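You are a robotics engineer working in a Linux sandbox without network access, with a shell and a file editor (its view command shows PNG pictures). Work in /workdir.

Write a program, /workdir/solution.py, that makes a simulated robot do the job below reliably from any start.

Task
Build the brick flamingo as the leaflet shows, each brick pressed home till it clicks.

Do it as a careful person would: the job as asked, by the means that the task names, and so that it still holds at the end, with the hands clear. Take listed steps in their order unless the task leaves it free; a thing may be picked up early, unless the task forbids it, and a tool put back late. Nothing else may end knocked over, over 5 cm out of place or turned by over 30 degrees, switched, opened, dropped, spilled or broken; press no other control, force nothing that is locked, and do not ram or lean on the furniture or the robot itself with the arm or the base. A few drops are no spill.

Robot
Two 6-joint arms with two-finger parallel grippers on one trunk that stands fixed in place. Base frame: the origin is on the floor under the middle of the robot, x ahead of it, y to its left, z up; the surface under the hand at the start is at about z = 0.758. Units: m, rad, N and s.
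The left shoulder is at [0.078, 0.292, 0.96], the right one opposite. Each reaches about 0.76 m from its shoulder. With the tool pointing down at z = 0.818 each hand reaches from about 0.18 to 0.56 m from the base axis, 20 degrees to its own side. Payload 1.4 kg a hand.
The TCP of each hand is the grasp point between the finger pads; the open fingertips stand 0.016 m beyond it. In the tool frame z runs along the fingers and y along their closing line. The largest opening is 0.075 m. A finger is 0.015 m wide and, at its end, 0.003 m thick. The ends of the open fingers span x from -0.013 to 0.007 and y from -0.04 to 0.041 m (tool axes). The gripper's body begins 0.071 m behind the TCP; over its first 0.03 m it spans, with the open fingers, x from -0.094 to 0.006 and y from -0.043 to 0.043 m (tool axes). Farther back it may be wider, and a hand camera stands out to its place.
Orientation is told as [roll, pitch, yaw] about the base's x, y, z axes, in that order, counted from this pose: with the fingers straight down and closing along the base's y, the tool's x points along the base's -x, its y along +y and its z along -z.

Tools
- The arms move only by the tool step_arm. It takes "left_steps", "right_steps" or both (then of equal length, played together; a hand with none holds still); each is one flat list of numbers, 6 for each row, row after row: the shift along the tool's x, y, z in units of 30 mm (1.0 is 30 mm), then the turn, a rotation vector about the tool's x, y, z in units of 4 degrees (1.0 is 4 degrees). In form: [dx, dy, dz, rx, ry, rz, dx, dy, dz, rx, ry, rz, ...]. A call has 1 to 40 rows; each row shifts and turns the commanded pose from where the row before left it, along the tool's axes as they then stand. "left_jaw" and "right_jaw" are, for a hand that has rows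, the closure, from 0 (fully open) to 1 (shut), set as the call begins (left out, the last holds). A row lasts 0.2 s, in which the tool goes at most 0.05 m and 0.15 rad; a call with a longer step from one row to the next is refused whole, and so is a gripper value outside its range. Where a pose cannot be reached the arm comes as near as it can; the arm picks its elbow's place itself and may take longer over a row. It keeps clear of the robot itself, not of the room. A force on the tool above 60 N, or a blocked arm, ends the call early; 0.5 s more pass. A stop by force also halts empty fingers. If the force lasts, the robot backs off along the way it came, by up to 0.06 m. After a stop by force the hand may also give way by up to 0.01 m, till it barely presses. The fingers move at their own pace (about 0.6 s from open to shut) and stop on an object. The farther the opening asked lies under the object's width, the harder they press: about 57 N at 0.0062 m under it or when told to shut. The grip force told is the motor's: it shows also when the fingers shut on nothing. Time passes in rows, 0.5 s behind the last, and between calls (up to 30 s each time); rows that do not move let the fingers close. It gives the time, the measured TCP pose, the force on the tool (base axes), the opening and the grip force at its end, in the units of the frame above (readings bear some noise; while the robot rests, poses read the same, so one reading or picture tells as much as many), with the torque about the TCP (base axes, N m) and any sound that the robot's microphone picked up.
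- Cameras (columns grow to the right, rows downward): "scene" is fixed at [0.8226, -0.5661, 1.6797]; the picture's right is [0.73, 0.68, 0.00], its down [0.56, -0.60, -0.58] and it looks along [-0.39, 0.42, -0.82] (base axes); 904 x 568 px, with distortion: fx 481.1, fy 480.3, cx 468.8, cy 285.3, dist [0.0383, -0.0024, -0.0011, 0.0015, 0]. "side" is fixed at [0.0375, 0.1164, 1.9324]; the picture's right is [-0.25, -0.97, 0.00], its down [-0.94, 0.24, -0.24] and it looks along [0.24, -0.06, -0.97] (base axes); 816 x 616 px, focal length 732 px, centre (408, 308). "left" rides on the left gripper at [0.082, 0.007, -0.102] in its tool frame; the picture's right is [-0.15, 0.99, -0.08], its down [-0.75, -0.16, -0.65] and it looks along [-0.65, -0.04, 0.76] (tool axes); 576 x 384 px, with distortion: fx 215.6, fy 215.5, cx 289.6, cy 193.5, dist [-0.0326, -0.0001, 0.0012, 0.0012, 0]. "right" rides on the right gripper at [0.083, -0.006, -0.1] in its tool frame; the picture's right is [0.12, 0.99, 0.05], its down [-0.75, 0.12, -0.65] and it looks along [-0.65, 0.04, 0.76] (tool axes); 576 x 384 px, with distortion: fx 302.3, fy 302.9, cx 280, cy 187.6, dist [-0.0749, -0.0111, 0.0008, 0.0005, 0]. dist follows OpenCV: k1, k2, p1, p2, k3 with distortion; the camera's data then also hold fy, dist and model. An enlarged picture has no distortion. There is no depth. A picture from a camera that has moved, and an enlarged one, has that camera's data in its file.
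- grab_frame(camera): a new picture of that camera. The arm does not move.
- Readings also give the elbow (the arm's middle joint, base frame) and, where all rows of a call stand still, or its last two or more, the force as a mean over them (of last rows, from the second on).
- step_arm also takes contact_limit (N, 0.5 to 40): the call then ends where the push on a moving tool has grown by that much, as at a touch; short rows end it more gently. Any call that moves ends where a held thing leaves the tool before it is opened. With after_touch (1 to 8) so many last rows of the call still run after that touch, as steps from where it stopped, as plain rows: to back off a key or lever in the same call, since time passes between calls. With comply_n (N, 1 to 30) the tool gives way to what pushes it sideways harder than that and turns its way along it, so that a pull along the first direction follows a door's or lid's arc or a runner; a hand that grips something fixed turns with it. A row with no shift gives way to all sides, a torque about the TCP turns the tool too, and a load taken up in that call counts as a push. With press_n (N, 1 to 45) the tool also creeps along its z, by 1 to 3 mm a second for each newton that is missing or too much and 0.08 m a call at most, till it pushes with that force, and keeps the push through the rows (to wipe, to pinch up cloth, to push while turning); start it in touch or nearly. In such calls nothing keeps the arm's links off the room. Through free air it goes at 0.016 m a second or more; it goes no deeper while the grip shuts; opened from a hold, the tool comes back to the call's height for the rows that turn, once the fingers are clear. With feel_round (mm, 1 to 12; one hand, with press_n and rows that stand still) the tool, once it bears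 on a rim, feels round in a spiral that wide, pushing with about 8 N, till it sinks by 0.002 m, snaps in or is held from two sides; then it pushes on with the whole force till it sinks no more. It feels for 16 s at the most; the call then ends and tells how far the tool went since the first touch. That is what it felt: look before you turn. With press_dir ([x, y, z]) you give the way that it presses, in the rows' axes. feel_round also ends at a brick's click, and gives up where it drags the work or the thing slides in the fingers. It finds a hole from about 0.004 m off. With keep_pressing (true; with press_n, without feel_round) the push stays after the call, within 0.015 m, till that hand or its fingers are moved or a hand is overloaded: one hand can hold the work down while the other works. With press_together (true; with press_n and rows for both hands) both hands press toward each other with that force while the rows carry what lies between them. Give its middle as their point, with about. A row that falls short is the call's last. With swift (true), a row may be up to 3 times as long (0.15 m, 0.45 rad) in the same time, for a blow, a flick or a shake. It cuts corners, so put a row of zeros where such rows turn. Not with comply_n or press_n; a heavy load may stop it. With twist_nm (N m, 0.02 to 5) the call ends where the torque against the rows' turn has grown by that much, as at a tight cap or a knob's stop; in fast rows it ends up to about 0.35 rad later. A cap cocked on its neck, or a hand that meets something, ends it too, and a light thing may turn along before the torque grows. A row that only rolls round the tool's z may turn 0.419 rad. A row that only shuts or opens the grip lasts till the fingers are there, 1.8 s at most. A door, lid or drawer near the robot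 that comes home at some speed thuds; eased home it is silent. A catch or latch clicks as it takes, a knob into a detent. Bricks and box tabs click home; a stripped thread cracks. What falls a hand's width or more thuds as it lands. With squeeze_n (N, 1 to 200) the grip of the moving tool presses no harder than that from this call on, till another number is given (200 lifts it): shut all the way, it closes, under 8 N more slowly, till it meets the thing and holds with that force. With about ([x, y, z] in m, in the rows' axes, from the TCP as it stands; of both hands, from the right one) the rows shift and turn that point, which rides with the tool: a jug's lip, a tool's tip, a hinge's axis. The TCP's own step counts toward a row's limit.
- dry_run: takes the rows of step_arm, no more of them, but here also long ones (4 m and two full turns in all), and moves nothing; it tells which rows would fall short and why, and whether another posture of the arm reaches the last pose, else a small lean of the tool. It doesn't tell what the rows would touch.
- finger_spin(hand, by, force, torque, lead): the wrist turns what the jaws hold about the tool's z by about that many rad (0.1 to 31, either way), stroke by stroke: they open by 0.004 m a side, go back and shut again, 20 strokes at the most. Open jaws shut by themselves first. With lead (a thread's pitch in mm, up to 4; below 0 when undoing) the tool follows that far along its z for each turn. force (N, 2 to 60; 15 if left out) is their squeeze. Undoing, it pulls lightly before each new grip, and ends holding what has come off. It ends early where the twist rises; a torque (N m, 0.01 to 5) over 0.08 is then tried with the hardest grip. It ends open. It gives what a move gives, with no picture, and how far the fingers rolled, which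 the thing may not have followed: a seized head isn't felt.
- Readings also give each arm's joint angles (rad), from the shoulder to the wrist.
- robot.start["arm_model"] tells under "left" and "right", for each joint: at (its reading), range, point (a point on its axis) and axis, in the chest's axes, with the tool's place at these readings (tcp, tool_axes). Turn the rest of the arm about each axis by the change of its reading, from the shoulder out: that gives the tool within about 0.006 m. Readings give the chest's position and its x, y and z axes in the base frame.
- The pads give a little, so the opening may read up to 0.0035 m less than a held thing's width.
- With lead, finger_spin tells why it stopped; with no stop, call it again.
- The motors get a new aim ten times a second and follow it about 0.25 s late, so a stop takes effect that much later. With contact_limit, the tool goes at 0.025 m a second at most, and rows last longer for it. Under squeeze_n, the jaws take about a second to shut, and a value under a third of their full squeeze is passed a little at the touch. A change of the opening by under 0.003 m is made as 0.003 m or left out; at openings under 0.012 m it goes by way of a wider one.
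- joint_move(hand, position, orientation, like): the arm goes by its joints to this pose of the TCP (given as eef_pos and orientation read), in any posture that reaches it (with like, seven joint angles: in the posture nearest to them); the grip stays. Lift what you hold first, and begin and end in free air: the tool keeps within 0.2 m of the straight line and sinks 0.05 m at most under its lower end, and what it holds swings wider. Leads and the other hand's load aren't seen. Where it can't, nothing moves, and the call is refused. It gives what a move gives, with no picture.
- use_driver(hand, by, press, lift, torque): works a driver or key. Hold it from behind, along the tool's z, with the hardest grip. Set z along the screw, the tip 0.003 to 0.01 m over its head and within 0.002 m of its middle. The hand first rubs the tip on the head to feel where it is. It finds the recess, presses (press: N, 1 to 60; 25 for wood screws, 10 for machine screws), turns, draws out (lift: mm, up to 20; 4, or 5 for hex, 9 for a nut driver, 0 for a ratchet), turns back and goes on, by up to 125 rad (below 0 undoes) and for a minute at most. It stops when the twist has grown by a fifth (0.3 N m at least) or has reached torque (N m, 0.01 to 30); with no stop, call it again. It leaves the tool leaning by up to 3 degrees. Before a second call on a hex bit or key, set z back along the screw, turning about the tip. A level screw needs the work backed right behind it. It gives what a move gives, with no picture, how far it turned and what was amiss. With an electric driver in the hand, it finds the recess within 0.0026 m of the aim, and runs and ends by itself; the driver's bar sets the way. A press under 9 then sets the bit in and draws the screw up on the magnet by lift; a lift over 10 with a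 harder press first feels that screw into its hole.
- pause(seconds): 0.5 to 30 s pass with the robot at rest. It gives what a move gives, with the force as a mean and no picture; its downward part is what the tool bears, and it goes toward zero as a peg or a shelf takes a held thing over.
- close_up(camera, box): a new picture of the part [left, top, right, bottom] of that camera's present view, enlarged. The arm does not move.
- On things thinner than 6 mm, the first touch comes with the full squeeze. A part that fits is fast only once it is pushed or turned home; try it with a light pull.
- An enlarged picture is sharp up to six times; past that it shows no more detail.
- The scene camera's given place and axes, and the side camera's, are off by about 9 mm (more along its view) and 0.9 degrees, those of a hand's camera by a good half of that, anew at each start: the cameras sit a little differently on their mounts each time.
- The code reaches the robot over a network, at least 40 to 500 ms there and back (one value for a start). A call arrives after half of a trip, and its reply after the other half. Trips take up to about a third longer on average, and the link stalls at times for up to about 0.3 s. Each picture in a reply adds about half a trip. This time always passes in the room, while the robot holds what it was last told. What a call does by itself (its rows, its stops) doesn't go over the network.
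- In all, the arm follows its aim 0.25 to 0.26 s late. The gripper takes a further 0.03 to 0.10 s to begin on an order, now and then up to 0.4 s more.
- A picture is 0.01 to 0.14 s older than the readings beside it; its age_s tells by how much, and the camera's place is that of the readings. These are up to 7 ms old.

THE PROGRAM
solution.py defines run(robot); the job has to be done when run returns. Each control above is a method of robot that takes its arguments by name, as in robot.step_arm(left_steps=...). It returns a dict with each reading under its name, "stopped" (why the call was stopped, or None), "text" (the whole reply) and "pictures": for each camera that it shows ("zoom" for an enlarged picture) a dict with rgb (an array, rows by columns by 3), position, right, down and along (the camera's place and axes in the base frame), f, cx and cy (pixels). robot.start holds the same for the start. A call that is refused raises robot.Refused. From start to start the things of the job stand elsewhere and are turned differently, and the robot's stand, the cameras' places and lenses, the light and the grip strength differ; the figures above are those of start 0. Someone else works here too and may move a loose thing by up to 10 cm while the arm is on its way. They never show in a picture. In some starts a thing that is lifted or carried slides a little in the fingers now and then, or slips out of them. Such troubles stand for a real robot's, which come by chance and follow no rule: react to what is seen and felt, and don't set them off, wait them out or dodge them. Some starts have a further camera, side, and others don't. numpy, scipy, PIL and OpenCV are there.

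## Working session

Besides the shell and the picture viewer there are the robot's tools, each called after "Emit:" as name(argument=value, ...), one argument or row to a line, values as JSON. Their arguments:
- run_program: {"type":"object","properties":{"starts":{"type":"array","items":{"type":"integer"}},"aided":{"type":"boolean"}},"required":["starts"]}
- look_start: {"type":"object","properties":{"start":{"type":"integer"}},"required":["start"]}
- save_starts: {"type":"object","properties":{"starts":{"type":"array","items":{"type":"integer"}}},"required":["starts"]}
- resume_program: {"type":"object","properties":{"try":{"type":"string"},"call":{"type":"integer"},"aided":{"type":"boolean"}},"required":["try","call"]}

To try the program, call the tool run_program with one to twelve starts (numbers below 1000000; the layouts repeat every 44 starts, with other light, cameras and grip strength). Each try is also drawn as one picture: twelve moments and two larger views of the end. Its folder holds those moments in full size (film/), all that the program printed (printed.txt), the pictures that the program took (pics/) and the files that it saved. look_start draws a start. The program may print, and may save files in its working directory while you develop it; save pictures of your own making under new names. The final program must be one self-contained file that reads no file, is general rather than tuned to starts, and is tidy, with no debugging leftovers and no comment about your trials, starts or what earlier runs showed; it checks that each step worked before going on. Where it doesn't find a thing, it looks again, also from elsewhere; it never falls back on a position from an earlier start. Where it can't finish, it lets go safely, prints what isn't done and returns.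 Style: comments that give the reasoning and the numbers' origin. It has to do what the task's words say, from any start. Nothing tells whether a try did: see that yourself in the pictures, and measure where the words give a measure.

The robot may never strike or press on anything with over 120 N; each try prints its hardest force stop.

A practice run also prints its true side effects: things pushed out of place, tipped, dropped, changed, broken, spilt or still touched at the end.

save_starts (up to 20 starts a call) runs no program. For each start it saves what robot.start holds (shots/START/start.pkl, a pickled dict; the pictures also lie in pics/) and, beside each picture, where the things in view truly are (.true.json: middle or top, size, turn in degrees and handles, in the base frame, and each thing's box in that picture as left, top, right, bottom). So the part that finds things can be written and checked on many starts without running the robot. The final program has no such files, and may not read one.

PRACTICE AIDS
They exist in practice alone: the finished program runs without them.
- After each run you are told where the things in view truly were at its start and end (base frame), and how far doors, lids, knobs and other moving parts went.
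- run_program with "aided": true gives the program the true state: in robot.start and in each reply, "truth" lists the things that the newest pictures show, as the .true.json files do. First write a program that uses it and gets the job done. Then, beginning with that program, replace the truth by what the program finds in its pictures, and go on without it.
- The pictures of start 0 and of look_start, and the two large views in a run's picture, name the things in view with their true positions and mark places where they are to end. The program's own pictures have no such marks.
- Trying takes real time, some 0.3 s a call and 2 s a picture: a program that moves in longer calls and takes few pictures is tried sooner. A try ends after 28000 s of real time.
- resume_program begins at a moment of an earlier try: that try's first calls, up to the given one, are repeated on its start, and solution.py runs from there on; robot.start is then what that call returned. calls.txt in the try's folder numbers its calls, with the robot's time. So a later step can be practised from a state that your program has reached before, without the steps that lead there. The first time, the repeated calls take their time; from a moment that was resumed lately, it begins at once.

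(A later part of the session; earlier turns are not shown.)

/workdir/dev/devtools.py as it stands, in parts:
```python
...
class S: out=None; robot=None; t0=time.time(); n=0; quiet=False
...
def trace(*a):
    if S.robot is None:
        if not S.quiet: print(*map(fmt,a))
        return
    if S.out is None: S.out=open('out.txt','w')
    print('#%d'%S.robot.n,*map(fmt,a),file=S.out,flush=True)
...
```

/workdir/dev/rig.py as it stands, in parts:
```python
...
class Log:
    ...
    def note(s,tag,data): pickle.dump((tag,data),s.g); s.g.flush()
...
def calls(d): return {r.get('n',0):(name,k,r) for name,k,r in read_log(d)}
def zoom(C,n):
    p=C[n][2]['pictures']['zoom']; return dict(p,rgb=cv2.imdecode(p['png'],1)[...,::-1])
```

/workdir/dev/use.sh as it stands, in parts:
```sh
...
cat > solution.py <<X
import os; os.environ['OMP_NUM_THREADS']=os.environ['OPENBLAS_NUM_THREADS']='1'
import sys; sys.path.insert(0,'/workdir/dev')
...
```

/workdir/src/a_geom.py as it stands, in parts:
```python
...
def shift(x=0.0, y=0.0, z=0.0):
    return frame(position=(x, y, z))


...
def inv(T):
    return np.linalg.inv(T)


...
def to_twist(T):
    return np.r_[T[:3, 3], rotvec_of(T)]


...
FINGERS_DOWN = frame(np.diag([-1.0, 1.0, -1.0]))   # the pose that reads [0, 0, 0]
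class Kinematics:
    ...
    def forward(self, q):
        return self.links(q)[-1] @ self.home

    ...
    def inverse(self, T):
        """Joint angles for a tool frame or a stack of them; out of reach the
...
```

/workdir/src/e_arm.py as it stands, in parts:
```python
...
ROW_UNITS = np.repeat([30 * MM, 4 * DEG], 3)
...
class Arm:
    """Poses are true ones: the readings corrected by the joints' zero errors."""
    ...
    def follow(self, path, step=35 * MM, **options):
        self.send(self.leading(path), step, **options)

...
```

```bash
cd /workdir && cat src/f_calib.py src/i_look.py; cat dev/devtools.py dev/rig.py
```

```text
from e_arm import *


def calibrate(views):
    """Find the joints' zero errors from views of the base plate, which lies
    level and still: (arm, joint readings, plate in the camera frame) each.
    Sets them in the arms; gives the plate's frame and each view's misfit."""
    arms = list(dict.fromkeys(arm for arm, _, _ in views))
    arm, read, seen = views[-1]
    first = upright(arm.kin.forward(read + arm.offsets) @ arm.mount @ seen)
    # Unknowns in units of their usual size: the wrist is off the most, and the
    # fingers' outline has left little doubt about the camera's mount.
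    usual = np.r_[np.array([0.6, 0.6, 0.6, 3, 2, 2]) * DEG, [0.5 * MM] * 3, [0.4 * DEG] * 3]

    def plate_of(x):
        return shift(*x[:3] * MM) @ first @ spin(EZ, x[3] * DEG)

    def errors_of(x):
        return dict(zip(arms, x[4:].reshape(len(arms), -1) * usual))

    def misfit(x):
        errors, rows = errors_of(x), []
        for arm, read, seen in views:
            hand = arm.kin.forward(read + errors[arm][:6]) @ from_twist(errors[arm][6:])
            off = nearest_turn(BASE, inv(plate_of(x)) @ hand @ arm.mount @ seen, np.eye(4))
            rows.append(to_twist(off) / np.repeat([1 * MM, 0.2 * DEG], 3))
        return np.concatenate(rows + [x[4:]])

    result = optimize.least_squares(misfit, np.zeros(4 + len(arms) * len(usual)), max_nfev=4, x_scale=30)
    result = optimize.least_squares(misfit, result.x, loss="soft_l1", f_scale=2, max_nfev=15)
    for arm, error in errors_of(result.x).items():
        arm.offsets, arm.mount = error[:6], from_twist(error[6:]) @ arm.mount
    return plate_of(result.x), np.abs(result.fun[:6 * len(views)]).reshape(-1, 6).max(1)
from h_plan import *


# ----------------------------------------------------------------------------
# Moving about and looking for things
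# ----------------------------------------------------------------------------

class GiveUp(Exception):
    """The job cannot be finished."""


def overlap(shape, T, other, U):
    """Whether two bricks would stand in each other."""
    return any((np.abs(apply(inv(A) @ B, 0.6 * b.sole + b.middle) - a.middle) < np.r_[a.half, 14 * MM]).all(1).any()
               for a, A, b, B in ((shape, T, other, U), (other, U, shape, T)))


def resting(T):
    """A tilt under a few degrees is the picture's error rather than the brick's."""
    return upright(T) if tilt_of(T) < 5 * DEG else T


class Lookout:
    def __init__(self, robot):
        self.arms = [Arm(robot, hand) for hand in ("left", "right")]
        self.cameras = [FixedCamera(robot, name) for name in ("scene", "side") if name in robot.start["pictures"]]
        self.bench = Bench()
        self.active = None                   # one arm works while the other stands aside

    def park(self, arm):
        posture = HOME + [0.7 * arm.side, 0, 0, 0, 0, 0] + arm.offsets
        arm.follow(best_path(self.bench, arm, arm.kin.forward(posture), arm.gap))
        self.active = None

    def travel(self, arm, goal, gap=None):
        if self.active not in (None, arm):
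            self.park(self.active)
        self.active = arm
        arm.follow(best_path(self.bench, arm, goal, gap or arm.gap), gap=gap)

    def nearer_arm(self, place):
        return min(self.arms, key=lambda arm: norm(place - arm.kin.base) - 0.05 * (arm is self.active))

    def survey(self):
        """Calibrate the arms, and find the plate, the bricks and what is in the way."""
        bench = self.bench
        for arm in self.arms:
            self.park(arm)
            for swing in (0.3, 0, 0.7):
                if arm.find_fingers():
                    break
                arm.follow([HOME + [swing * arm.side, 0, 0, 0, 0, 0]], gap=WIDEST)    # another background
        self.find_build()
        bench.table = bench.plate[2, 3]
        self.calibrate_arms()
        views = []
        for arm in self.arms[::-1]:
            for swing, pitch in ((-0.8, 0), (-0.8, 0.45), (0, 0.45), (0, 0), (0.8, 0), (0.8, 0.45)):
                self.travel(arm, arm.kin.forward(np.array([swing * arm.side, 0, 0.1, -0.15 - pitch, 0, 0]) + arm.offsets))
                views.append((arm, arm.look(ball(arm.pose[:3, 3], 1))))
        bench.chart(views)
        self.search([shape for shape, _ in FLAMINGO[1:]])
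        bench.take_stock()

    def calibrate_arms(self):
        bench, views = self.bench, []
        for arm in self.arms:
            poses = viewpoints(bench, arm, bench.plate[:3, 3], 0.36)
            for batch in np.array_split(unlike(arm, poses[:60], 12), 2):
                if sum(view[0] is arm for view in views) < 5:
                    for pose in sorted(batch, key=lambda pose: arm.kin.inverse(pose)[5]):
                        self.travel(arm, pose)
                        fit = self.sight_build(arm, 1.5)
                        if fit:
                            views.append((arm, arm.read, fit.pose))
        if any(sum(view[0] is arm for view in views) < 3 for arm in self.arms):
            raise GiveUp("the base plate could not be seen well enough to calibrate the arms")
        bench.plate, misfit = calibrate(views)
        bench.table = bench.plate[2, 3]
        trace("calibrated", misfit, bench.plate[:3, 3] / MM, yaw_of(bench.plate) / DEG, [arm.offsets / DEG for arm in self.arms])  # DEV

    def sight_build(self, arm, margin):
        """The fit of the model in a picture from where the hand is, or None.
        Only a plate that is seen whole is sure not to be off by a stud."""
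        bench, guess = self.bench, self.bench.plate
        screens = [(arm.held.shape, inv(arm.mount) @ arm.held.pose)] if arm.held else []
        for _ in range(2):
            picture = arm.look(apply(guess, BASE.corners), margin)
            fit = recognise_build(picture, bench.table, bench.built, bench.plate, screens)
            if fit and picture.inside(picture.project(apply(fit.pose, BASE.corners)), -5).all():
                return fit
            guess, margin = (picture.camera @ fit.pose, 1.5) if fit else (guess, 2.3)
        return None

    def check_build(self, arm, tries=3):
        """Look where the model stands now; tells whether it was seen."""
        bench = self.bench
        for pose in unlike(arm, viewpoints(bench, arm, bench.plate[:3, 3], 0.3)[:25], tries):
            self.travel(arm, pose)
            fit = self.sight_build(arm, 1.25)
            if fit:
                bench.plate = upright(arm.camera @ fit.pose)
                return True
        return False

    def find_build(self):
        """Look for the plate all over the middle of the table."""
        bench = self.bench
        last = shift(0.46, 0, bench.table) if bench.plate is None else bench.plate
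        for step in sorted(lattice([-0.12, 0, 0.12], [-0.36, -0.18, 0, 0.18, 0.36], [0]), key=norm):
            bench.plate = shift(*step) @ last
            holder = [arm for arm in self.arms if arm.held]
            if self.check_build(holder[0] if holder else self.nearer_arm(bench.plate[:3, 3]), 1):
                return
        raise GiveUp("the base plate was not found")

    def take_in(self, picture, place, radius, expected=None, level=None):
        """Note the bricks that a hand's picture shows round a place. An expected
        brick that isn't there is forgotten."""
        bench = self.bench
        area = place[:2] + [[-radius], [radius]]
        # At the picture's border, the end of a long brick would pass for a short one.
        seen = [(s.evidence, Brick(s.shape, resting(s.pose))) for s in recognise(picture, level or bench.table, area)
                if picture.inside(picture.project(apply(s.fit.pose, ball(s.shape.middle, s.shape.reach + 6 * MM)))).all()
                and np.abs(s.pose[:2, 3] - place[:2]).max() < radius - s.shape.reach - 5 * MM]
        if expected:
            bench.loose.remove(expected)
            alike = [brick.pose for _, brick in seen if brick.shape is expected.shape
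                     and norm((brick.pose - expected.pose)[:3, 3]) < 25 * MM]
            guess = alike[0] if alike else picture.camera @ locate(
                picture, [(expected.shape, np.eye(4))], expected.pose, 7 * MM).pose
            again = Sighting(picture, expected.shape, nearest_turn(expected.shape, guess, expected.pose))
            trace("   again", expected.shape.name, again.score, again.good, (again.pose - expected.pose)[:3, 3] / MM, tilt_of(again.pose) / DEG, [(b.shape.name, e) for e, b in seen], again.evidence)  # DEV
            if again.good and again.shape is expected.shape:
                # From behind, a slope looks like a narrow brick; a tie goes to the earlier view.
                expected.pose = resting(again.pose)
                seen.append((1.3 * again.evidence, expected))
        for _, brick in sorted(seen, key=lambda option: -option[0]):
            known = [(other.shape, other.pose) for other in bench.loose]
            known += [(shape, bench.plate @ slot) for shape, slot in bench.built[1:]]
            if not any(overlap(brick.shape, brick.pose, *other) for other in known):
                bench.loose.append(brick)
                if brick is not expected: trace("   new", brick.shape.name, brick.pose[:3, 3] / MM, yaw_of(brick.pose) / DEG, tilt_of(brick.pose) / DEG)  # DEV

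    def inspect(self, place, expected=None, choice=0):
        """Take a close look at a place on the table; another choice gives another viewpoint."""
        arm = self.nearer_arm(place)
        poses = unlike(arm, viewpoints(self.bench, arm, place, 0.3)[:20], choice + 1)
        if len(poses):
            self.travel(arm, poses[-1], WIDEST)
            self.take_in(arm.look(ball(place, 0.085), 1.0), place, 0.13, expected)

    def glimpses(self):
        """(shape, place) of what the fixed cameras show, roughly."""
        if self.active:
            self.park(self.active)
        for camera in self.cameras:
            found = []
            for middle in lattice([0.3, 0.5, 0.7], np.linspace(-0.57, 0.57, 5), [self.bench.table]):
                corners = middle + lattice([-0.125, 0.125], [-0.17, 0.17], [0.01])
                found += [(s.shape, s.pose[:3, 3])
                          for s in recognise(camera.look(corners), self.bench.table, corners[[0, -1], :2])]
            yield from sorted(found, key=lambda glimpse: glimpse[1][1])

    def search(self, shapes, near=None):
        """Look till these bricks are known: first where one was last, then where
        the fixed cameras show some, then all over the table."""
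        bench = self.bench

        def missing():
            known = [brick.shape for brick in bench.loose]
            return {shape for shape in shapes if known.count(shape) < shapes.count(shape)}

        def places():
            if near is not None:
                for step in sorted(lattice(*[[-0.09, 0, 0.09]] * 2, [0]), key=norm):
                    yield np.r_[near[:2], bench.table] + step, None, 0
            for choice in (0, 1):
                for shape, place in self.glimpses():
                    if shape.colour in {shape.colour for shape in missing()} and not any(
                            brick.shape is shape and norm(brick.pose[:3, 3] - place) < 0.04 for brick in bench.loose):
                        yield place, None, choice
                for brick in list(bench.loose):          # one may have been taken for another
                    if brick in bench.loose and brick.shape.colour in {shape.colour for shape in missing()}:
                        yield brick.pose[:3, 3], brick, 1 + choice
                for y in np.arange(-0.7, 0.71, 0.14) + 0.07 * choice:
                    for x in np.arange(0.22, 0.8, 0.11) + 0.05 * choice:
                        yield np.array([x, y, bench.table]), None, 0

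        where = places()
        while missing():
            look = next(where, None)
            if look is None:
                break
            self.inspect(*look)
        trace("search done, missing", [shape.name for shape in missing()])  # DEV
"""tracing used only by lines marked DEV"""
import pickle, time, numpy as np, cv2
np.set_printoptions(precision=2,suppress=True,linewidth=200)
class S: out=None; robot=None; t0=time.time(); n=0; quiet=False
def fmt(a):
    if isinstance(a,(float,np.floating)): return '%.3g'%a if abs(a)<100 else '%.0f'%a
    if isinstance(a,np.ndarray) and a.ndim==1 and a.dtype.kind=='f': return '['+' '.join('%.2f'%v if abs(v)<10 else '%.0f'%v for v in a)+']'
    if isinstance(a,(list,tuple)): return '('+' '.join(fmt(v) for v in a)+')'
    return str(a)
def trace(*a):
    if S.robot is None:
        if not S.quiet: print(*map(fmt,a))
        return
    if S.out is None: S.out=open('out.txt','w')
    print('#%d'%S.robot.n,*map(fmt,a),file=S.out,flush=True)
def keep(tag,**data):
    """store data; pictures are stored by the number of the call that took them"""
    if S.robot is not None: S.robot.note(tag,data)
def mmdeg(T):
    return np.r_[T[:3,3]*1000,np.degrees(cv2.Rodrigues(T[:3,:3])[0].ravel())]
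import zlib, io, sys
class P(pickle.Pickler):
    def persistent_id(s,o):
        if o is S.robot: return 'robot'
        if type(o).__name__=='Shape': return o.name
class U(pickle.Unpickler):
    def persistent_load(s,k):
        import b_shapes
        return S.robot if k=='robot' else {x.name:x for x in b_shapes.SHAPES}[k]
def checkpoint(job):
    if S.robot is None: return
    b=io.BytesIO(); P(b).dump(job.__dict__); keep('state',n=S.robot.n,blob=zlib.compress(b.getvalue(),1)); trace('-- state, built',len(job.bench.built)-1,'t',time.time()-S.t0,'cpu',time.process_time())
def restore(run,n,cls):
    from rig import notes
    blob=[k['blob'] for k in notes(run,'state') if k['n']==n or n is None][-1]
    job=cls.__new__(cls); job.__dict__.update(U(io.BytesIO(blob)).load()); return job
"""dev helpers: logging proxy and a plain arm driver"""
import sys, pickle, time, numpy as np
sys.path.insert(0,'/workdir/src')
from a_geom import *
np.set_printoptions(precision=2,suppress=True,linewidth=170)
class Log:
    def __init__(s,robot):
        s.robot=robot; s.start=robot.start; s.Refused=robot.Refused; s.f=open('log.pkl','wb'); s.g=open('notes.pkl','wb'); s.n=0
        pickle.dump(('start',{},robot.start),s.f)
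    def note(s,tag,data): pickle.dump((tag,data),s.g); s.g.flush()
    def __getattr__(s,name):
        def call(**k):
            r=getattr(s.robot,name)(**k); s.n+=1
            pickle.dump((name,k,dict(r,pictures={c:dict(p,rgb=None,png=cv2.imencode('.jpg',np.asarray(p['rgb'])[...,::-1],[cv2.IMWRITE_JPEG_QUALITY,98,cv2.IMWRITE_JPEG_SAMPLING_FACTOR,cv2.IMWRITE_JPEG_SAMPLING_FACTOR_444])[1]) for c,p in (r.get('pictures') or {}).items()},n=s.n)),s.f); s.f.flush(); return r
        return call
def read_log(d):
    out=[]
    with open(f'/workdir/runs/{d}/log.pkl','rb') as f:
        while True:
            try: out.append(pickle.load(f))
            except EOFError: return out
def pose(r,h): return frame(Rotation.from_euler('xyz',r[h+'_orientation']).as_matrix(),r[h+'_eef_pos'])@FINGERS_DOWN
class Plain:
    def __init__(s,robot,h):
        s.robot=robot; s.h=h
        st=robot.start
        am=st.get('arm_model') or pickle.load(open('/workdir/shots/0/start.pkl','rb'))['arm_model']
        s.kin=Kinematics(am[h],[0,0,.96]); s.C=pose(st,h); s.M=s.C.copy(); s.r=st
    def send(s,path,jaw=None,**k):
        rows=[]; p=s.C
        for T in path:
            v=to_twist(inv(p)@T); p=T; rows+=list(v[:3]/.03)+list(v[3:]/(4*DEG))
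        k[s.h+'_steps']=[float(x) for x in rows]
        if jaw is not None: k[s.h+'_jaw']=jaw
        s.r=s.robot.step_arm(**k); s.C=p.copy(); s.M=pose(s.r,s.h); return s.r
    def line(s,T,step=.035,ang=.12):
        v=to_twist(inv(s.C)@T); n=int(max(1,np.ceil(norm(v[:3])/step),np.ceil(norm(v[3:])/ang)))
        return [blend(s.C,T,(i+1)/n) for i in range(n)]
    def go(s,T,step=.035,**k): return s.send(s.line(T,step),**k)
    def err(s,T=None):
        T=s.C if T is None else T
        return np.r_[(s.M[:3,3]-T[:3,3])/MM, rotvec_of(s.M@inv(T))/DEG]
def tool(x,y,z,yaw=0,pitch=0,roll=0): return shift(x,y,z)@turn(EZ*yaw*DEG)@turn(EY*pitch*DEG)@turn(EX*roll*DEG)@FINGERS_DOWN
def project(p,X):
    d=np.asarray(X)-p['position']; z=d@p['along']
    return np.stack([p['cx']+p['f']*(d@p['right'])/z,p['cy']+p['f']*(d@p['down'])/z],-1)

def notes(d,tag):
    with open(f'/workdir/runs/{d}/notes.pkl','rb') as f:
        while True:
            try: t,k=pickle.load(f)
            except EOFError: return
            if t==tag: yield k
def calls(d): return {r.get('n',0):(name,k,r) for name,k,r in read_log(d)}
def zoom(C,n):
    p=C[n][2]['pictures']['zoom']; return dict(p,rgb=cv2.imdecode(p['png'],1)[...,::-1])
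```

```bash
cd /workdir && ls runs/017_start9 && grep -n "attach" -A70 runs/017_start9/out.txt | cut -c1-220 | head -90; cat dev/exp.py | head -60
```

```text
calls.txt
film
film.png
log.pkl
notes.pkl
out.txt
pics
printed.txt
solution.py
45:#127 attach left green 2x2 plate [-0.76 1.21 -0.85 -0.36 0.01 -0.89]
46-#129    hold 0.843 1
47-#130    measure 0.886 0.892 off [3.53 -2.15 31 -0.34 -1.08 0.25] slip [0.17 0.21 -0.22] place [-1.87 3.42 0.83 -0.34] F -0.5
48-#132    measure 0.873 0.899 off [2.54 3.68 6.48 0.92 -0.70 -0.79] slip [0.32 0.36 -0.15] place [-0.34 -0.37 0.35 -0.03] F -0.2
49-#133    land [0.00 0.00] [-0.18 -9.45 19 -8.88 -0.42 2.85] 
50-#134    measure 0.838 0.899 off [0.81 1.26 3.70 -0.15 -0.41 0.11] slip [-0.03 -0.04 -0.03] place [0.04 0.22 -0.89 0.12] F 4.3
51-#135    press 26 
52-#136    measure 0.83 0.906 off [0.73 1.20 3.50 -0.41 0.20 0.29] slip [-0.07 -0.10 0.19] place [0.89 -0.81 0.11 0.11] F 4
53-#138    press 40 
54-#139    measure 0.838 0.901 off [0.84 1.28 3.57 -0.15 0.53 0.05] slip [0.13 0.18 -0.10] place [-0.40 0.31 0.01 -0.02] F 5
55-#141    measure 0.868 0.867 off [0.01 -1.96 14 -0.34 0.37 0.62] slip [-0.01 0.00 0.11] place [0.29 1.69 0.67 -0.45] F 0.4
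56-#142    land [-0.50 -0.77] [-1.75 -3.86 4.82 -13 2.88 -2.31] 
57-#143    measure 0.847 0.899 off [-1.99 -2.83 3.85 -0.67 -0.13 -0.14] slip [-0.05 -0.06 -0.04] place [-0.48 0.12 -0.38 -0.19] F 3.3
58-#145    measure 0.832 0.899 off [2.11 2.84 7.09 -0.41 -0.69 0.45] slip [-0.00 0.02 -0.03] place [0.40 -0.50 1.34 0.22] F 0
59-#146    land [0.69 0.93] [2.08 -6.61 16 -8.28 -4.58 -4.48] 
60-#147    measure 0.851 0.905 off [-0.31 1.90 3.80 0.45 -0.25 -0.72] slip [0.07 0.08 0.00] place [2.00 -0.10 -1.49 0.16] F 2.1
61-#149    measure 0.808 0.9 off [1.85 2.22 7.88 -0.02 -0.66 0.38] slip [-0.03 -0.07 0.01] place [0.55 -0.98 1.52 0.01] F -1.4
62-#150    land [0.87 -0.21] [1.07 -8.60 18 -18 -5.18 -6.36] 
63-#151    measure 0.836 0.908 off [0.57 -1.94 3.73 -0.29 0.17 -0.27] slip [-0.07 -0.06 0.03] place [-0.58 1.14 -1.49 -0.20] F 3.4
64-#153    measure 0.862 0.889 off [3.76 2.36 8.16 0.64 -0.36 -0.01] slip [-0.04 -0.04 0.05] place [-1.20 0.80 1.19 -0.13] F -0.5
65-#154    land [0.53 0.95] [-0.65 -9.29 22 -5.93 2.67 0.74] 
66-#155    measure 0.823 0.903 off [3.12 3.04 3.86 -0.80 -0.84 0.66] slip [0.08 0.10 -0.13] place [-0.35 0.10 -1.36 -0.01] F 6.1
67-#157    measure 0.87 0.884 off [-3.15 -0.96 14 0.34 -0.05 -0.66] slip [0.03 0.02 -0.03] place [2.61 0.08 0.46 -0.05] F -0.7
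68-#158    land [-1.34 -0.87] [-0.03 -20 37 -24 -1.28 1.92] 
69-#159    measure 0.859 0.89 off [-1.65 0.40 3.60 -0.09 -0.13 -0.08] slip [-0.08 -0.08 -0.08] place [0.67 -0.19 -0.15 0.12] F 4.2
70-#161    press 48 
71-#162    measure 0.814 0.899 off [-0.70 0.23 0.16 -0.37 -2.09 -0.36] slip [0.09 0.14 -2.61] place [-1.21 0.95 0.10 0.55] F 1.4
72-#164    press 48 
73-#165    measure 0.834 0.912 off [-0.65 0.23 0.30 -0.38 -1.60 -0.51] slip [-0.01 -0.03 0.01] place [-0.54 0.34 -0.16 -0.11] F 2.2
74-#167    measure 0.833 0.893 off [-0.77 0.30 0.08 -0.16 -1.72 -0.54] slip [-0.05 -0.06 0.04] place [1.45 0.59 7.57 0.67] F -1.5
75-#168    land [-0.95 -1.01] [1.55 -1.06 29 -19 -9.62 0.31] 
76-#169    measure 0.822 0.898 off [-0.69 0.21 0.29 -0.16 -0.90 -0.54] slip [0.09 0.13 0.33] place [1.47 2.32 -3.95 0.57] F 0.2
77-#171    press 52 
78-#172    measure 0.813 0.9 off [-0.96 0.24 -0.08 0.54 0.48 -0.32] slip [-0.18 -0.20 -0.06] place [0.25 2.13 -3.13 -0.21] F 3.2
79-#174    measure 0.811 0.89 off [-0.95 0.33 -0.01 0.93 0.30 -0.49] slip [-0.03 -0.04 -0.08] place [0.38 -0.84 11 0.21] F -1.4
80-#175    land [-0.38 -1.16] [1.08 6.08 18 -14 -2.21 3.13] 
81-#176    measure 0.843 0.887 off [-0.89 0.33 0.02 1.13 0.08 -0.49] slip [0.09 0.10 -0.17] place [2.62 0.84 -4.06 0.74] F 0.7
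82-#178    measure 0.826 0.897 off [-1.04 0.35 -0.14 0.99 0.14 -0.38] slip [-0.14 -0.14 0.09] place [2.15 -0.83 8.61 0.52] F -0.8
83-#179    land [0.15 -1.36] [1.84 7.36 20 -16 -2.40 1.54] 
84-#180    measure 0.803 0.889 off [-0.92 0.23 -0.00 0.65 0.15 -0.26] slip [0.12 0.09 0.02] place [3.82 0.72 -5.14 0.58] F 0.4
85-#182    measure 0.804 0.888 off [-1.03 0.29 -0.13 0.76 0.11 -0.15] slip [-0.09 -0.09 -0.03] place [2.19 -0.73 8.69 0.17] F -0.5
86-#183    land [0.71 -1.50] [0.23 -0.09 19 -15 -0.69 -4.09] 
87-#184    measure 0.804 0.878 off [-0.99 0.14 -0.10 0.34 0.09 0.13] slip [0.03 0.03 -0.03] place [3.08 -0.43 -1.42 -0.06] F -0.9
88-#186    measure 0.823 0.88 off [-1.16 0.22 -0.30 0.57 0.19 0.08] slip [-0.13 -0.12 0.12] place [2.88 -0.58 9.55 -0.32] F -2.3
89-#187    land [1.30 -1.58] [1.96 -3.12 31 -19 -3.88 -4.54] 
90-#188    measure 0.806 0.878 off [-1.03 0.17 -0.13 0.40 0.21 0.00] slip [0.12 0.11 0.05] place [5.42 1.21 -2.94 -0.21] F -0.9
91-#190    measure 0.807 0.872 off [-1.05 0.22 -0.16 0.64 0.16 -0.10] slip [-0.02 -0.01 -0.06] place [3.74 -1.85 10 0.12] F 0.3
92-#191    land [1.92 -1.69] [1.90 -3.33 13 -10 -2.55 -0.50] 
93-#192    measure 0.81 0.875 off [-1.06 0.24 -0.16 0.67 0.13 -0.07] slip [-0.02 0.02 0.01] place [3.83 -1.58 1.53 0.21] F -1
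94-#193 INTERRUPTED the green 2x2 plate did not go onto its studs
95-#194 -- state, built 0 t 313 cpu 26
96-#195    hold 0.832 1
97-#195 deliver [0.44 0.51 inf inf] inf
98-#197    build ()
99-#198    build ()
100-#200    build ()
101-#201    build ()
102-#203    build ()
103-#204    build ()
104-#206    build ()
105-#207    build ()
106-#209    build ()
107-#210    build ()
108-#212    build ((-0.00297 -0.0786) (-0.0033 -0.0312) (0.0139 -0.0189) (-0.00093 -0.021) (0.00187 -0.035) (-0.00917 -0.0574) (0.0418 0.035) (0.00325 0.302))
109-#213    build ((0.119 0.51) (0.0925 0.446) (0.0881 0.495) (0.0757 0.323))
110-#215    build ()
111-#216    build ()
112-#218    build ()
113-#219    build ()
114-#221    build ()
115-#222    build ()
"""experiment helpers"""
from viz import *
import os, re
OUT=None
def say(*a):
    global OUT
    if OUT is None: OUT=open('out.txt','w')
    print(*a,file=OUT,flush=True)
def line(A,B,step=.04,ang=.13):
    v=to_twist(inv(A)@B); n=int(max(1,np.ceil(norm(v[:3])/step),np.ceil(norm(v[3:])/ang)))
    return [blend(A,B,(i+1)/n) for i in range(n)]
def aim_for(arm,T): return arm.kin.forward(arm.kin.inverse(T)-arm.offsets)
def go(arm,T,step=.04,**k): return arm.command(line(arm.aim,aim_for(arm,T),step),**k)
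def ok(arm,T):
    q=arm.kin.inverse(T)-arm.offsets
    return bool(np.all((q>arm.kin.limits[:,0]+.06)&(q<arm.kin.limits[:,1]-.06)) and q[2]>-1.15)
def park(arm): go(arm,tool(.25,arm.side*.5,.98,arm.side*30))
def mmdeg(T): return to_twist(T)/np.repeat([MM,DEG],3)
def werr(A,B): return np.r_[(A-B)[:3,3]/MM,rotvec_of(A@inv(B))/DEG]
def setup(robot):
    arms={h:Arm(robot,h) for h in('left','right')}
    tr=[true_pose(t) for t in robot.start['truth']]; pl=tr[0][1]; table=pl[2,3]
    views=[]
    for A in arms.values():
        park(A); m=A.mount; f=A.find_fingers(); say(A.hand,'fingers',f.score,werr(A.mount,m))
    for A in arms.values():
        c=pl[:3,3]; az=np.arctan2(*(c-A.kin.base)[1::-1])/DEG
        for yaw,pitch,dist in((0,-20,.36),(50,-5,.3),(0,0,.22),(-60,-5,.25),(-80*A.side,0,.3)):
            T=tool(0,0,0,az+yaw,pitch); d=T[:3,:3]@unit(np.array([-.25,0,1])); T[:3,3]=c-d*dist-T[:3,:3]@A.mount[:3,3]
            if not ok(A,T): continue
            go(A,T); pic=A.look(apply(pl,BASE.corners),1.3)
            S=[s for s in recognise(pic,table,c[:2]+np.array([[-.13],[.13]])) if s.shape is BASE]
            say(A.hand,yaw,[round(s.score,2) for s in S])
            if S: views.append((A,A.read,Fit(pic,[(BASE,np.eye(4))],S[0].fit.pose,blur=2).pose))
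        park(A)
    plate,r=calibrate(views); say(r,werr(plate,pl),[A.offsets/DEG for A in arms.values()])
    return arms,plate,tr
def settle(arm,T,n=4,tol=.5*MM):
    want=arm.kin.inverse(T)-arm.offsets
    for i in range(n):
        e=want-arm.read; lead=arm.kin.inverse(arm.aim)-arm.read
        lead=np.where(np.abs(e)>np.array([.5,1.2,1.2,1.5,1.5,3])*1e-3,np.where(e*lead>0,np.sign(e)*np.maximum(np.abs(lead),.6*FRICTION),np.sign(e)*.6*FRICTION)+e,lead)
        arm.command([arm.kin.forward(arm.read+lead)])
        say('   settle',werr(arm.pose,T),(arm.read-want)*1000,(arm.kin.inverse(arm.aim)-arm.read)*1000)
        if norm((arm.pose-T)[:2,3])<tol and abs((arm.pose-T)[2,3])<2*tol: break
def upright(T): return shift(*T[:3,3])@turn(EZ*yaw_of(T))
def locate(pic,parts,guess,radius,screens=(),blur=3):
    pose=inv(pic.camera)@guess
    if radius: pose=Outline(pic,parts,pose,screens,most=700).slide(pose,radius)[1]
    f=Fit(pic,parts,pose,screens,blur=blur); return Fit(pic,parts,f.pose,screens,blur=1.5)
def short(r): return r['stopped'],[l for l in r['text'].split('\n') if not re.match('(left|right)_|chest|time_s',l)],{k:v for k,v in r.items() if not re.match('(left|right)_|chest|time_s|text|pictures|stopped|truth',k)}.keys()
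def save_state(name,robot,arms,**k):
    pickle.dump((robot.start,{h:{a:b for a,b in A.__dict__.items() if a!='robot'} for h,A in arms.items()},k),open(f'/tmp/{name}.pkl','wb')); say('STATE',name,'after call',robot.n)
def load_state(name,robot):
    st,d,k=pickle.load(open(f'/tmp/{name}.pkl','rb')); arms={}
    for h in d: A=arms[h]=Arm.__new__(Arm); A.__dict__.update(d[h]); A.robot=robot
    return arms,k
NP=[0]
def shot(pic,fits,tag=''):
    NP[0]+=1; cv2.imwrite(f'o{NP[0]:03d}_{tag}.jpg',overlay(pic,[(f.outline,f.pose) for f in fits],2))
```

```bash
cd /workdir && cat runs/017_start9/printed.txt | cut -c1-400 | head -30; cat > /tmp/a.py <<'X'
import sys; sys.path.insert(0,'/workdir/dev')
from rig import *
import re
C=calls('017_start9')
for n in (135,138,161,164,171):
    r=C[n][2]; print(n,[l for l in r['text'].split('\n') if not re.match('right_|chest',l)], len(C[n][1]['left_steps'])//6)
ims=[zoom(C,n)['rgb'] for n in (139,159,162,174)]
cv2.imwrite('/tmp/a.png',cv2.resize(np.vstack([np.hstack(ims[:2]),np.hstack(ims[2:])])[...,::-1],None,fx=1.4,fy=1.4))
X
python3 /tmp/a.py
```

```text
Not done: the base plate was not found
135 ['time_s: 163.9', 'left_eef_pos: [0.4364, -0.0063, 0.7884]', 'left_orientation: [-0.012, -0.031, -1.597]', 'left_wrist_force: [-2.6, 3.1, 4.0]', 'left_ft_torque: [-0.13, 0.05, 0.02]', 'left_finger_gap: 0.0308', 'left_gripper_force: 54.1', 'left_joint angles: [0.742, 1.152, 0.0, 0.808, 1.169, 1.538, -0.857]', 'left_elbow: [0.2531, 0.124, 1.0671]', "left joints allow a turn about the tool's z of: [1.047, -2.967]"] 30
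138 ['time_s: 175.1', 'left_eef_pos: [0.4361, -0.0066, 0.7883]', 'left_orientation: [-0.012, -0.038, -1.597]', 'left_wrist_force: [-2.1, 2.1, 5.0]', 'left_ft_torque: [-0.02, 0.01, -0.05]', 'left_finger_gap: 0.0308', 'left_gripper_force: 54.1', 'left_joint angles: [0.74, 1.143, 0.0, 0.826, 1.157, 1.534, -0.857]', 'left_elbow: [0.2521, 0.1249, 1.07]', "left joints allow a turn about the tool's z of: [1.047, -2.967]"] 9
161 ['time_s: 214.2', 'left_eef_pos: [0.4341, -0.0053, 0.7852]', 'left_orientation: [-0.007, -0.04, -1.609]', 'left_wrist_force: [-2.5, 1.0, 1.4]', 'left_ft_torque: [-0.08, 0.02, 0.01]', 'left_finger_gap: 0.0308', 'left_gripper_force: 54.0', 'left_joint angles: [0.742, 1.122, 0.0, 0.876, 1.122, 1.536, -0.867]', 'left_elbow: [0.2499, 0.126, 1.074]', "left joints allow a turn about the tool's z of: [1.047, -2.967]"] 19
164 ['time_s: 227.4', 'left_eef_pos: [0.4338, -0.0056, 0.7852]', 'left_orientation: [-0.007, -0.051, -1.611]', 'left_wrist_force: [-0.6, 1.7, 2.2]', 'left_ft_torque: [-0.01, -0.02, 0.06]', 'left_finger_gap: 0.0308', 'left_gripper_force: 53.9', 'left_joint angles: [0.74, 1.112, 0.0, 0.899, 1.105, 1.529, -0.869]', 'left_elbow: [0.249, 0.1269, 1.0771]', "left joints allow a turn about the tool's z of: [1.047, -2.967]"] 19
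171 ['time_s: 246.2', 'left_eef_pos: [0.4291, -0.002, 0.7855]', 'left_orientation: [-0.026, -0.078, -1.59]', 'left_wrist_force: [1.9, -2.0, 3.2]', 'left_ft_torque: [-0.08, 0.05, 0.0]', 'left_finger_gap: 0.0308', 'left_gripper_force: 53.7', 'left_joint angles: [0.73, 1.073, 0.0, 0.967, 1.07, 1.494, -0.862]', 'left_elbow: [0.2482, 0.1322, 1.0861]', "left joints allow a turn about the tool's z of: [1.047, -2.967]"] 25
```

View /tmp/a.png

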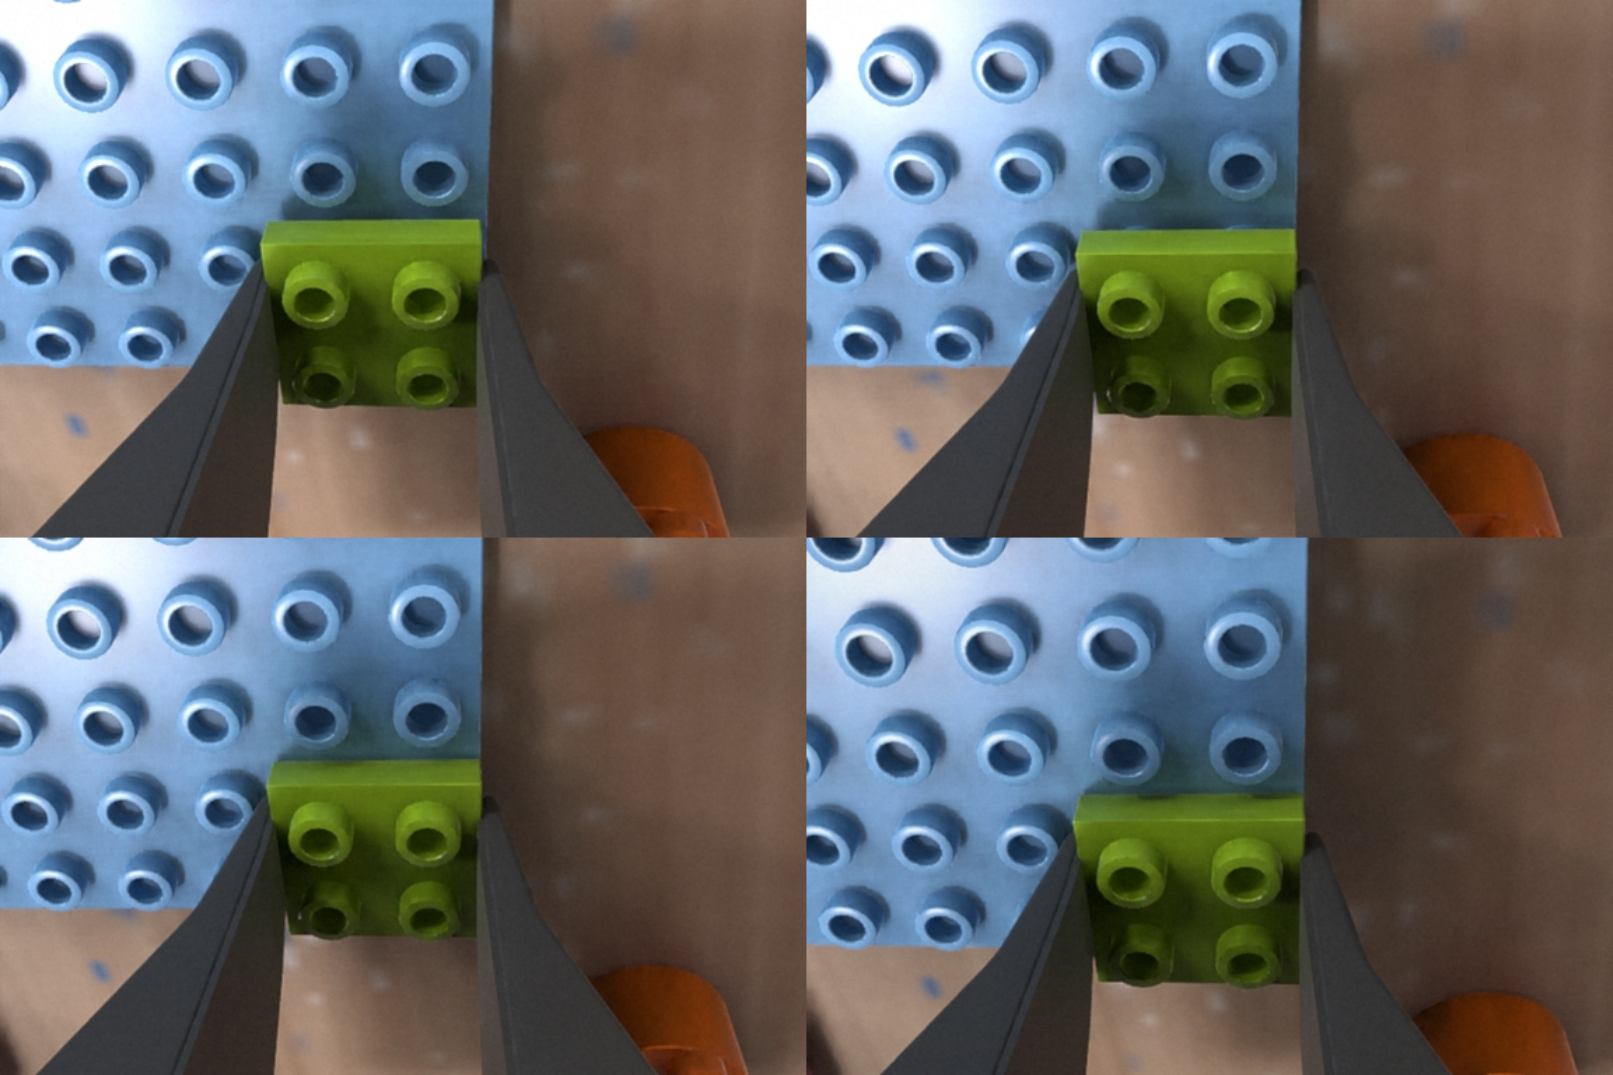

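```bash
cd /workdir && cat > solution.py <<'X'
import os; os.environ['OMP_NUM_THREADS']=os.environ['OPENBLAS_NUM_THREADS']='1'
import sys; sys.path.insert(0,'/workdir/dev')
from rig import Log
import devtools, pickle
from e_arm import *
def run(robot):
    robot=devtools.S.robot=Log(robot)
    arms=[Arm(robot,h) for h in('left','right')]
    q0=[a.kin.inverse(shift(*p)@FINGERS_DOWN) for a,p in zip(arms,[(.36,.2,.86),(.5,-.15,.87)])]
    for a,q in zip(arms,q0): a.follow([q])
    data=[]
    def both(devs):
        k={}
        for a,q in zip(arms,q0):
            aims=a.kin.forward(np.vstack([a.sent,q+devs])); a.sent=q+devs[-1]
            k[a.hand+'_steps']=np.array([to_twist(T)/ROW_UNITS for T in inv(aims[:-1])@aims[1:]]).ravel().tolist()
        r=robot.step_arm(**k)
        for a in arms: a.note(r)
        data.append((devs,[a.read-q for a,q in zip(arms,q0)],r['time_s']))
        return [np.r_[(a.read-a.sent)*1000,(a.kin.forward(a.read)-a.kin.forward(a.sent))[:3,3]*1000] for a in arms]
    rng=np.random.default_rng(0)
    d=np.array([16,-50,-45,45,40,40])*1e-3
    d2=np.array([16,-50,60,45,40,40])*1e-3
    def ramp(n,d=d): return np.outer(np.r_[.5,1,1,np.linspace(1,0,n+1)[1:]],d)
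    def dith(n,per,amp,A=np.array([5,20,-16,10,12,14])*1e-3):
        w=np.repeat(np.linspace(amp,0,n)*(-1.)**np.arange(n),per); return np.outer(np.r_[w[0]/2,w],A)
    P={'r2':ramp(2),'r4':ramp(4),'r10':ramp(10),'e2':ramp(2,d2),'e6':ramp(6,d2),'d1':dith(16,1,2.5),'d1long':dith(36,1,2.5),'d2':dith(16,2,2),'d3':dith(12,3,1.6)}
    for name,p in P.items():
        R=np.array([both(p+rng.uniform(-1,1,6)*np.array([3,5,5,6,6,6])*1e-3) for _ in range(9)])
        for i in (0,1): trace(name,i,'mean',R[:,i].mean(0),'sd',R[:,i].std(0))
    pickle.dump(data,open('dyn.pkl','wb'))
X
```

```text
(no output)
```

Emit:
run_program(
  starts=[9,11],
  aided=true,
)

```text
start 9: the program ran to its end; ended at 345 s after 83 calls; force stops 0; side effects: none; picture: runs/018_start9/film.png
truly, at the start (base frame, m): light blue base plate middle [0.412, 0.054, 0.767], turned -94.0 degrees; light green two-by-two building plate middle [0.375, 0.296, 0.772], turned 152.0 degrees; orange round brick middle [0.329, 0.317, 0.778], turned -146.0 degrees; orange round brick middle [0.238, 0.269, 0.773], turned 121.0 degrees; orange round brick middle [0.281, -0.427, 0.773], turned 144.0 degrees; orange round brick middle [0.481, -0.064, 0.773], turned -72.0 degrees; pink two-by-six brick middle [0.451, 0.268, 0.778], turned 105.0 degrees; pink two-by-four brick middle [0.462, -0.314, 0.778], turned 180.0 degrees; white two-by-two sloped brick middle [0.532, 0.346, 0.773], turned -149.0 degrees; pink round brick middle [0.241, 0.473, 0.773], turned -93.0 degrees; red two-by-two sloped brick middle [0.386, -0.234, 0.778], turned -90.0 degrees; pink round brick middle [0.463, -0.138, 0.778], turned 24.0 degrees; pink two-by-three brick middle [0.32, -0.062, 0.773], turned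 -2.0 degrees; white one-by-two brick middle [0.357, 0.227, 0.778], turned 79.0 degrees; black two-by-two sloped brick middle [0.259, 0.083, 0.773], turned 175.0 degrees; pink two-by-two building plate middle [0.262, -0.006, 0.767], turned 39.0 degrees
truly, at the end (base frame, m): light blue base plate middle [0.412, 0.054, 0.767], turned -94.0 degrees; light green two-by-two building plate middle [0.375, 0.296, 0.772], turned 152.0 degrees; orange round brick middle [0.329, 0.317, 0.778], turned -146.0 degrees; orange round brick middle [0.238, 0.269, 0.773], turned 121.0 degrees; orange round brick middle [0.281, -0.427, 0.773], turned 144.0 degrees; orange round brick middle [0.481, -0.064, 0.773], turned -72.0 degrees; pink two-by-six brick middle [0.451, 0.268, 0.778], turned 105.0 degrees; pink two-by-four brick middle [0.462, -0.314, 0.778], turned 180.0 degrees; white two-by-two sloped brick middle [0.532, 0.346, 0.773], turned -149.0 degrees; pink round brick middle [0.241, 0.473, 0.773], turned -93.0 degrees; red two-by-two sloped brick middle [0.386, -0.234, 0.778], turned -90.0 degrees; pink round brick middle [0.463, -0.138, 0.778], turned 24.0 degrees; pink two-by-three brick middle [0.32, -0.062, 0.773], turned -2.0 degrees; white one-by-two brick middle [0.357, 0.227, 0.778], turned 79.0 degrees; black two-by-two sloped brick middle [0.259, 0.083, 0.773], turned 175.0 degrees; pink two-by-two building plate middle [0.262, -0.006, 0.767], turned 39.0 degrees

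start 11: the program ran to its end; ended at 367 s after 83 calls; force stops 0; side effects: none; picture: runs/018_start11/film.png
truly, at the start (base frame, m): light blue base plate middle [0.422, 0.031, 0.768], turned -104.0 degrees; light green two-by-two building plate middle [0.485, 0.271, 0.773], turned -110.0 degrees; orange round brick middle [0.469, 0.209, 0.779], turned 24.0 degrees; orange round brick middle [0.419, 0.329, 0.779], turned 116.0 degrees; orange round brick middle [0.444, -0.55, 0.774], turned -170.0 degrees; orange round brick middle [0.323, -0.021, 0.774], turned -179.0 degrees; pink two-by-six brick middle [0.307, 0.19, 0.774], turned 68.0 degrees; pink two-by-four brick middle [0.539, -0.322, 0.774], turned 72.0 degrees; white two-by-two sloped brick middle [0.299, -0.33, 0.779], turned -1.0 degrees; pink round brick middle [0.488, 0.133, 0.774], turned 46.0 degrees; red two-by-two sloped brick middle [0.578, 0.358, 0.779], turned 18.0 degrees; pink round brick middle [0.36, -0.101, 0.774], turned -86.0 degrees; pink two-by-three brick middle [0.372, -0.332, 0.779], turned 68.0 degrees; white one-by-two brick middle [0.346, 0.324, 0.774], turned 167.0 degrees; black two-by-two sloped brick middle [0.313, 0.074, 0.774], turned -19.0 degrees; pink two-by-two building plate middle [0.248, -0.326, 0.768], turned 104.0 degrees
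truly, at the end (base frame, m): light blue base plate middle [0.422, 0.031, 0.768], turned -104.0 degrees; light green two-by-two building plate middle [0.485, 0.271, 0.773], turned -110.0 degrees; orange round brick middle [0.469, 0.209, 0.779], turned 24.0 degrees; orange round brick middle [0.419, 0.329, 0.779], turned 116.0 degrees; orange round brick middle [0.444, -0.55, 0.774], turned -170.0 degrees; orange round brick middle [0.323, -0.021, 0.774], turned -179.0 degrees; pink two-by-six brick middle [0.307, 0.19, 0.774], turned 68.0 degrees; pink two-by-four brick middle [0.539, -0.322, 0.774], turned 72.0 degrees; white two-by-two sloped brick middle [0.299, -0.33, 0.779], turned -1.0 degrees; pink round brick middle [0.488, 0.133, 0.774], turned 46.0 degrees; red two-by-two sloped brick middle [0.578, 0.358, 0.779], turned 18.0 degrees; pink round brick middle [0.36, -0.101, 0.774], turned -86.0 degrees; pink two-by-three brick middle [0.372, -0.332, 0.779], turned 68.0 degrees; white one-by-two brick middle [0.346, 0.324, 0.774], turned 167.0 degrees; black two-by-two sloped brick middle [0.313, 0.074, 0.774], turned -19.0 degrees; pink two-by-two building plate middle [0.248, -0.326, 0.768], turned 104.0 degrees
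```

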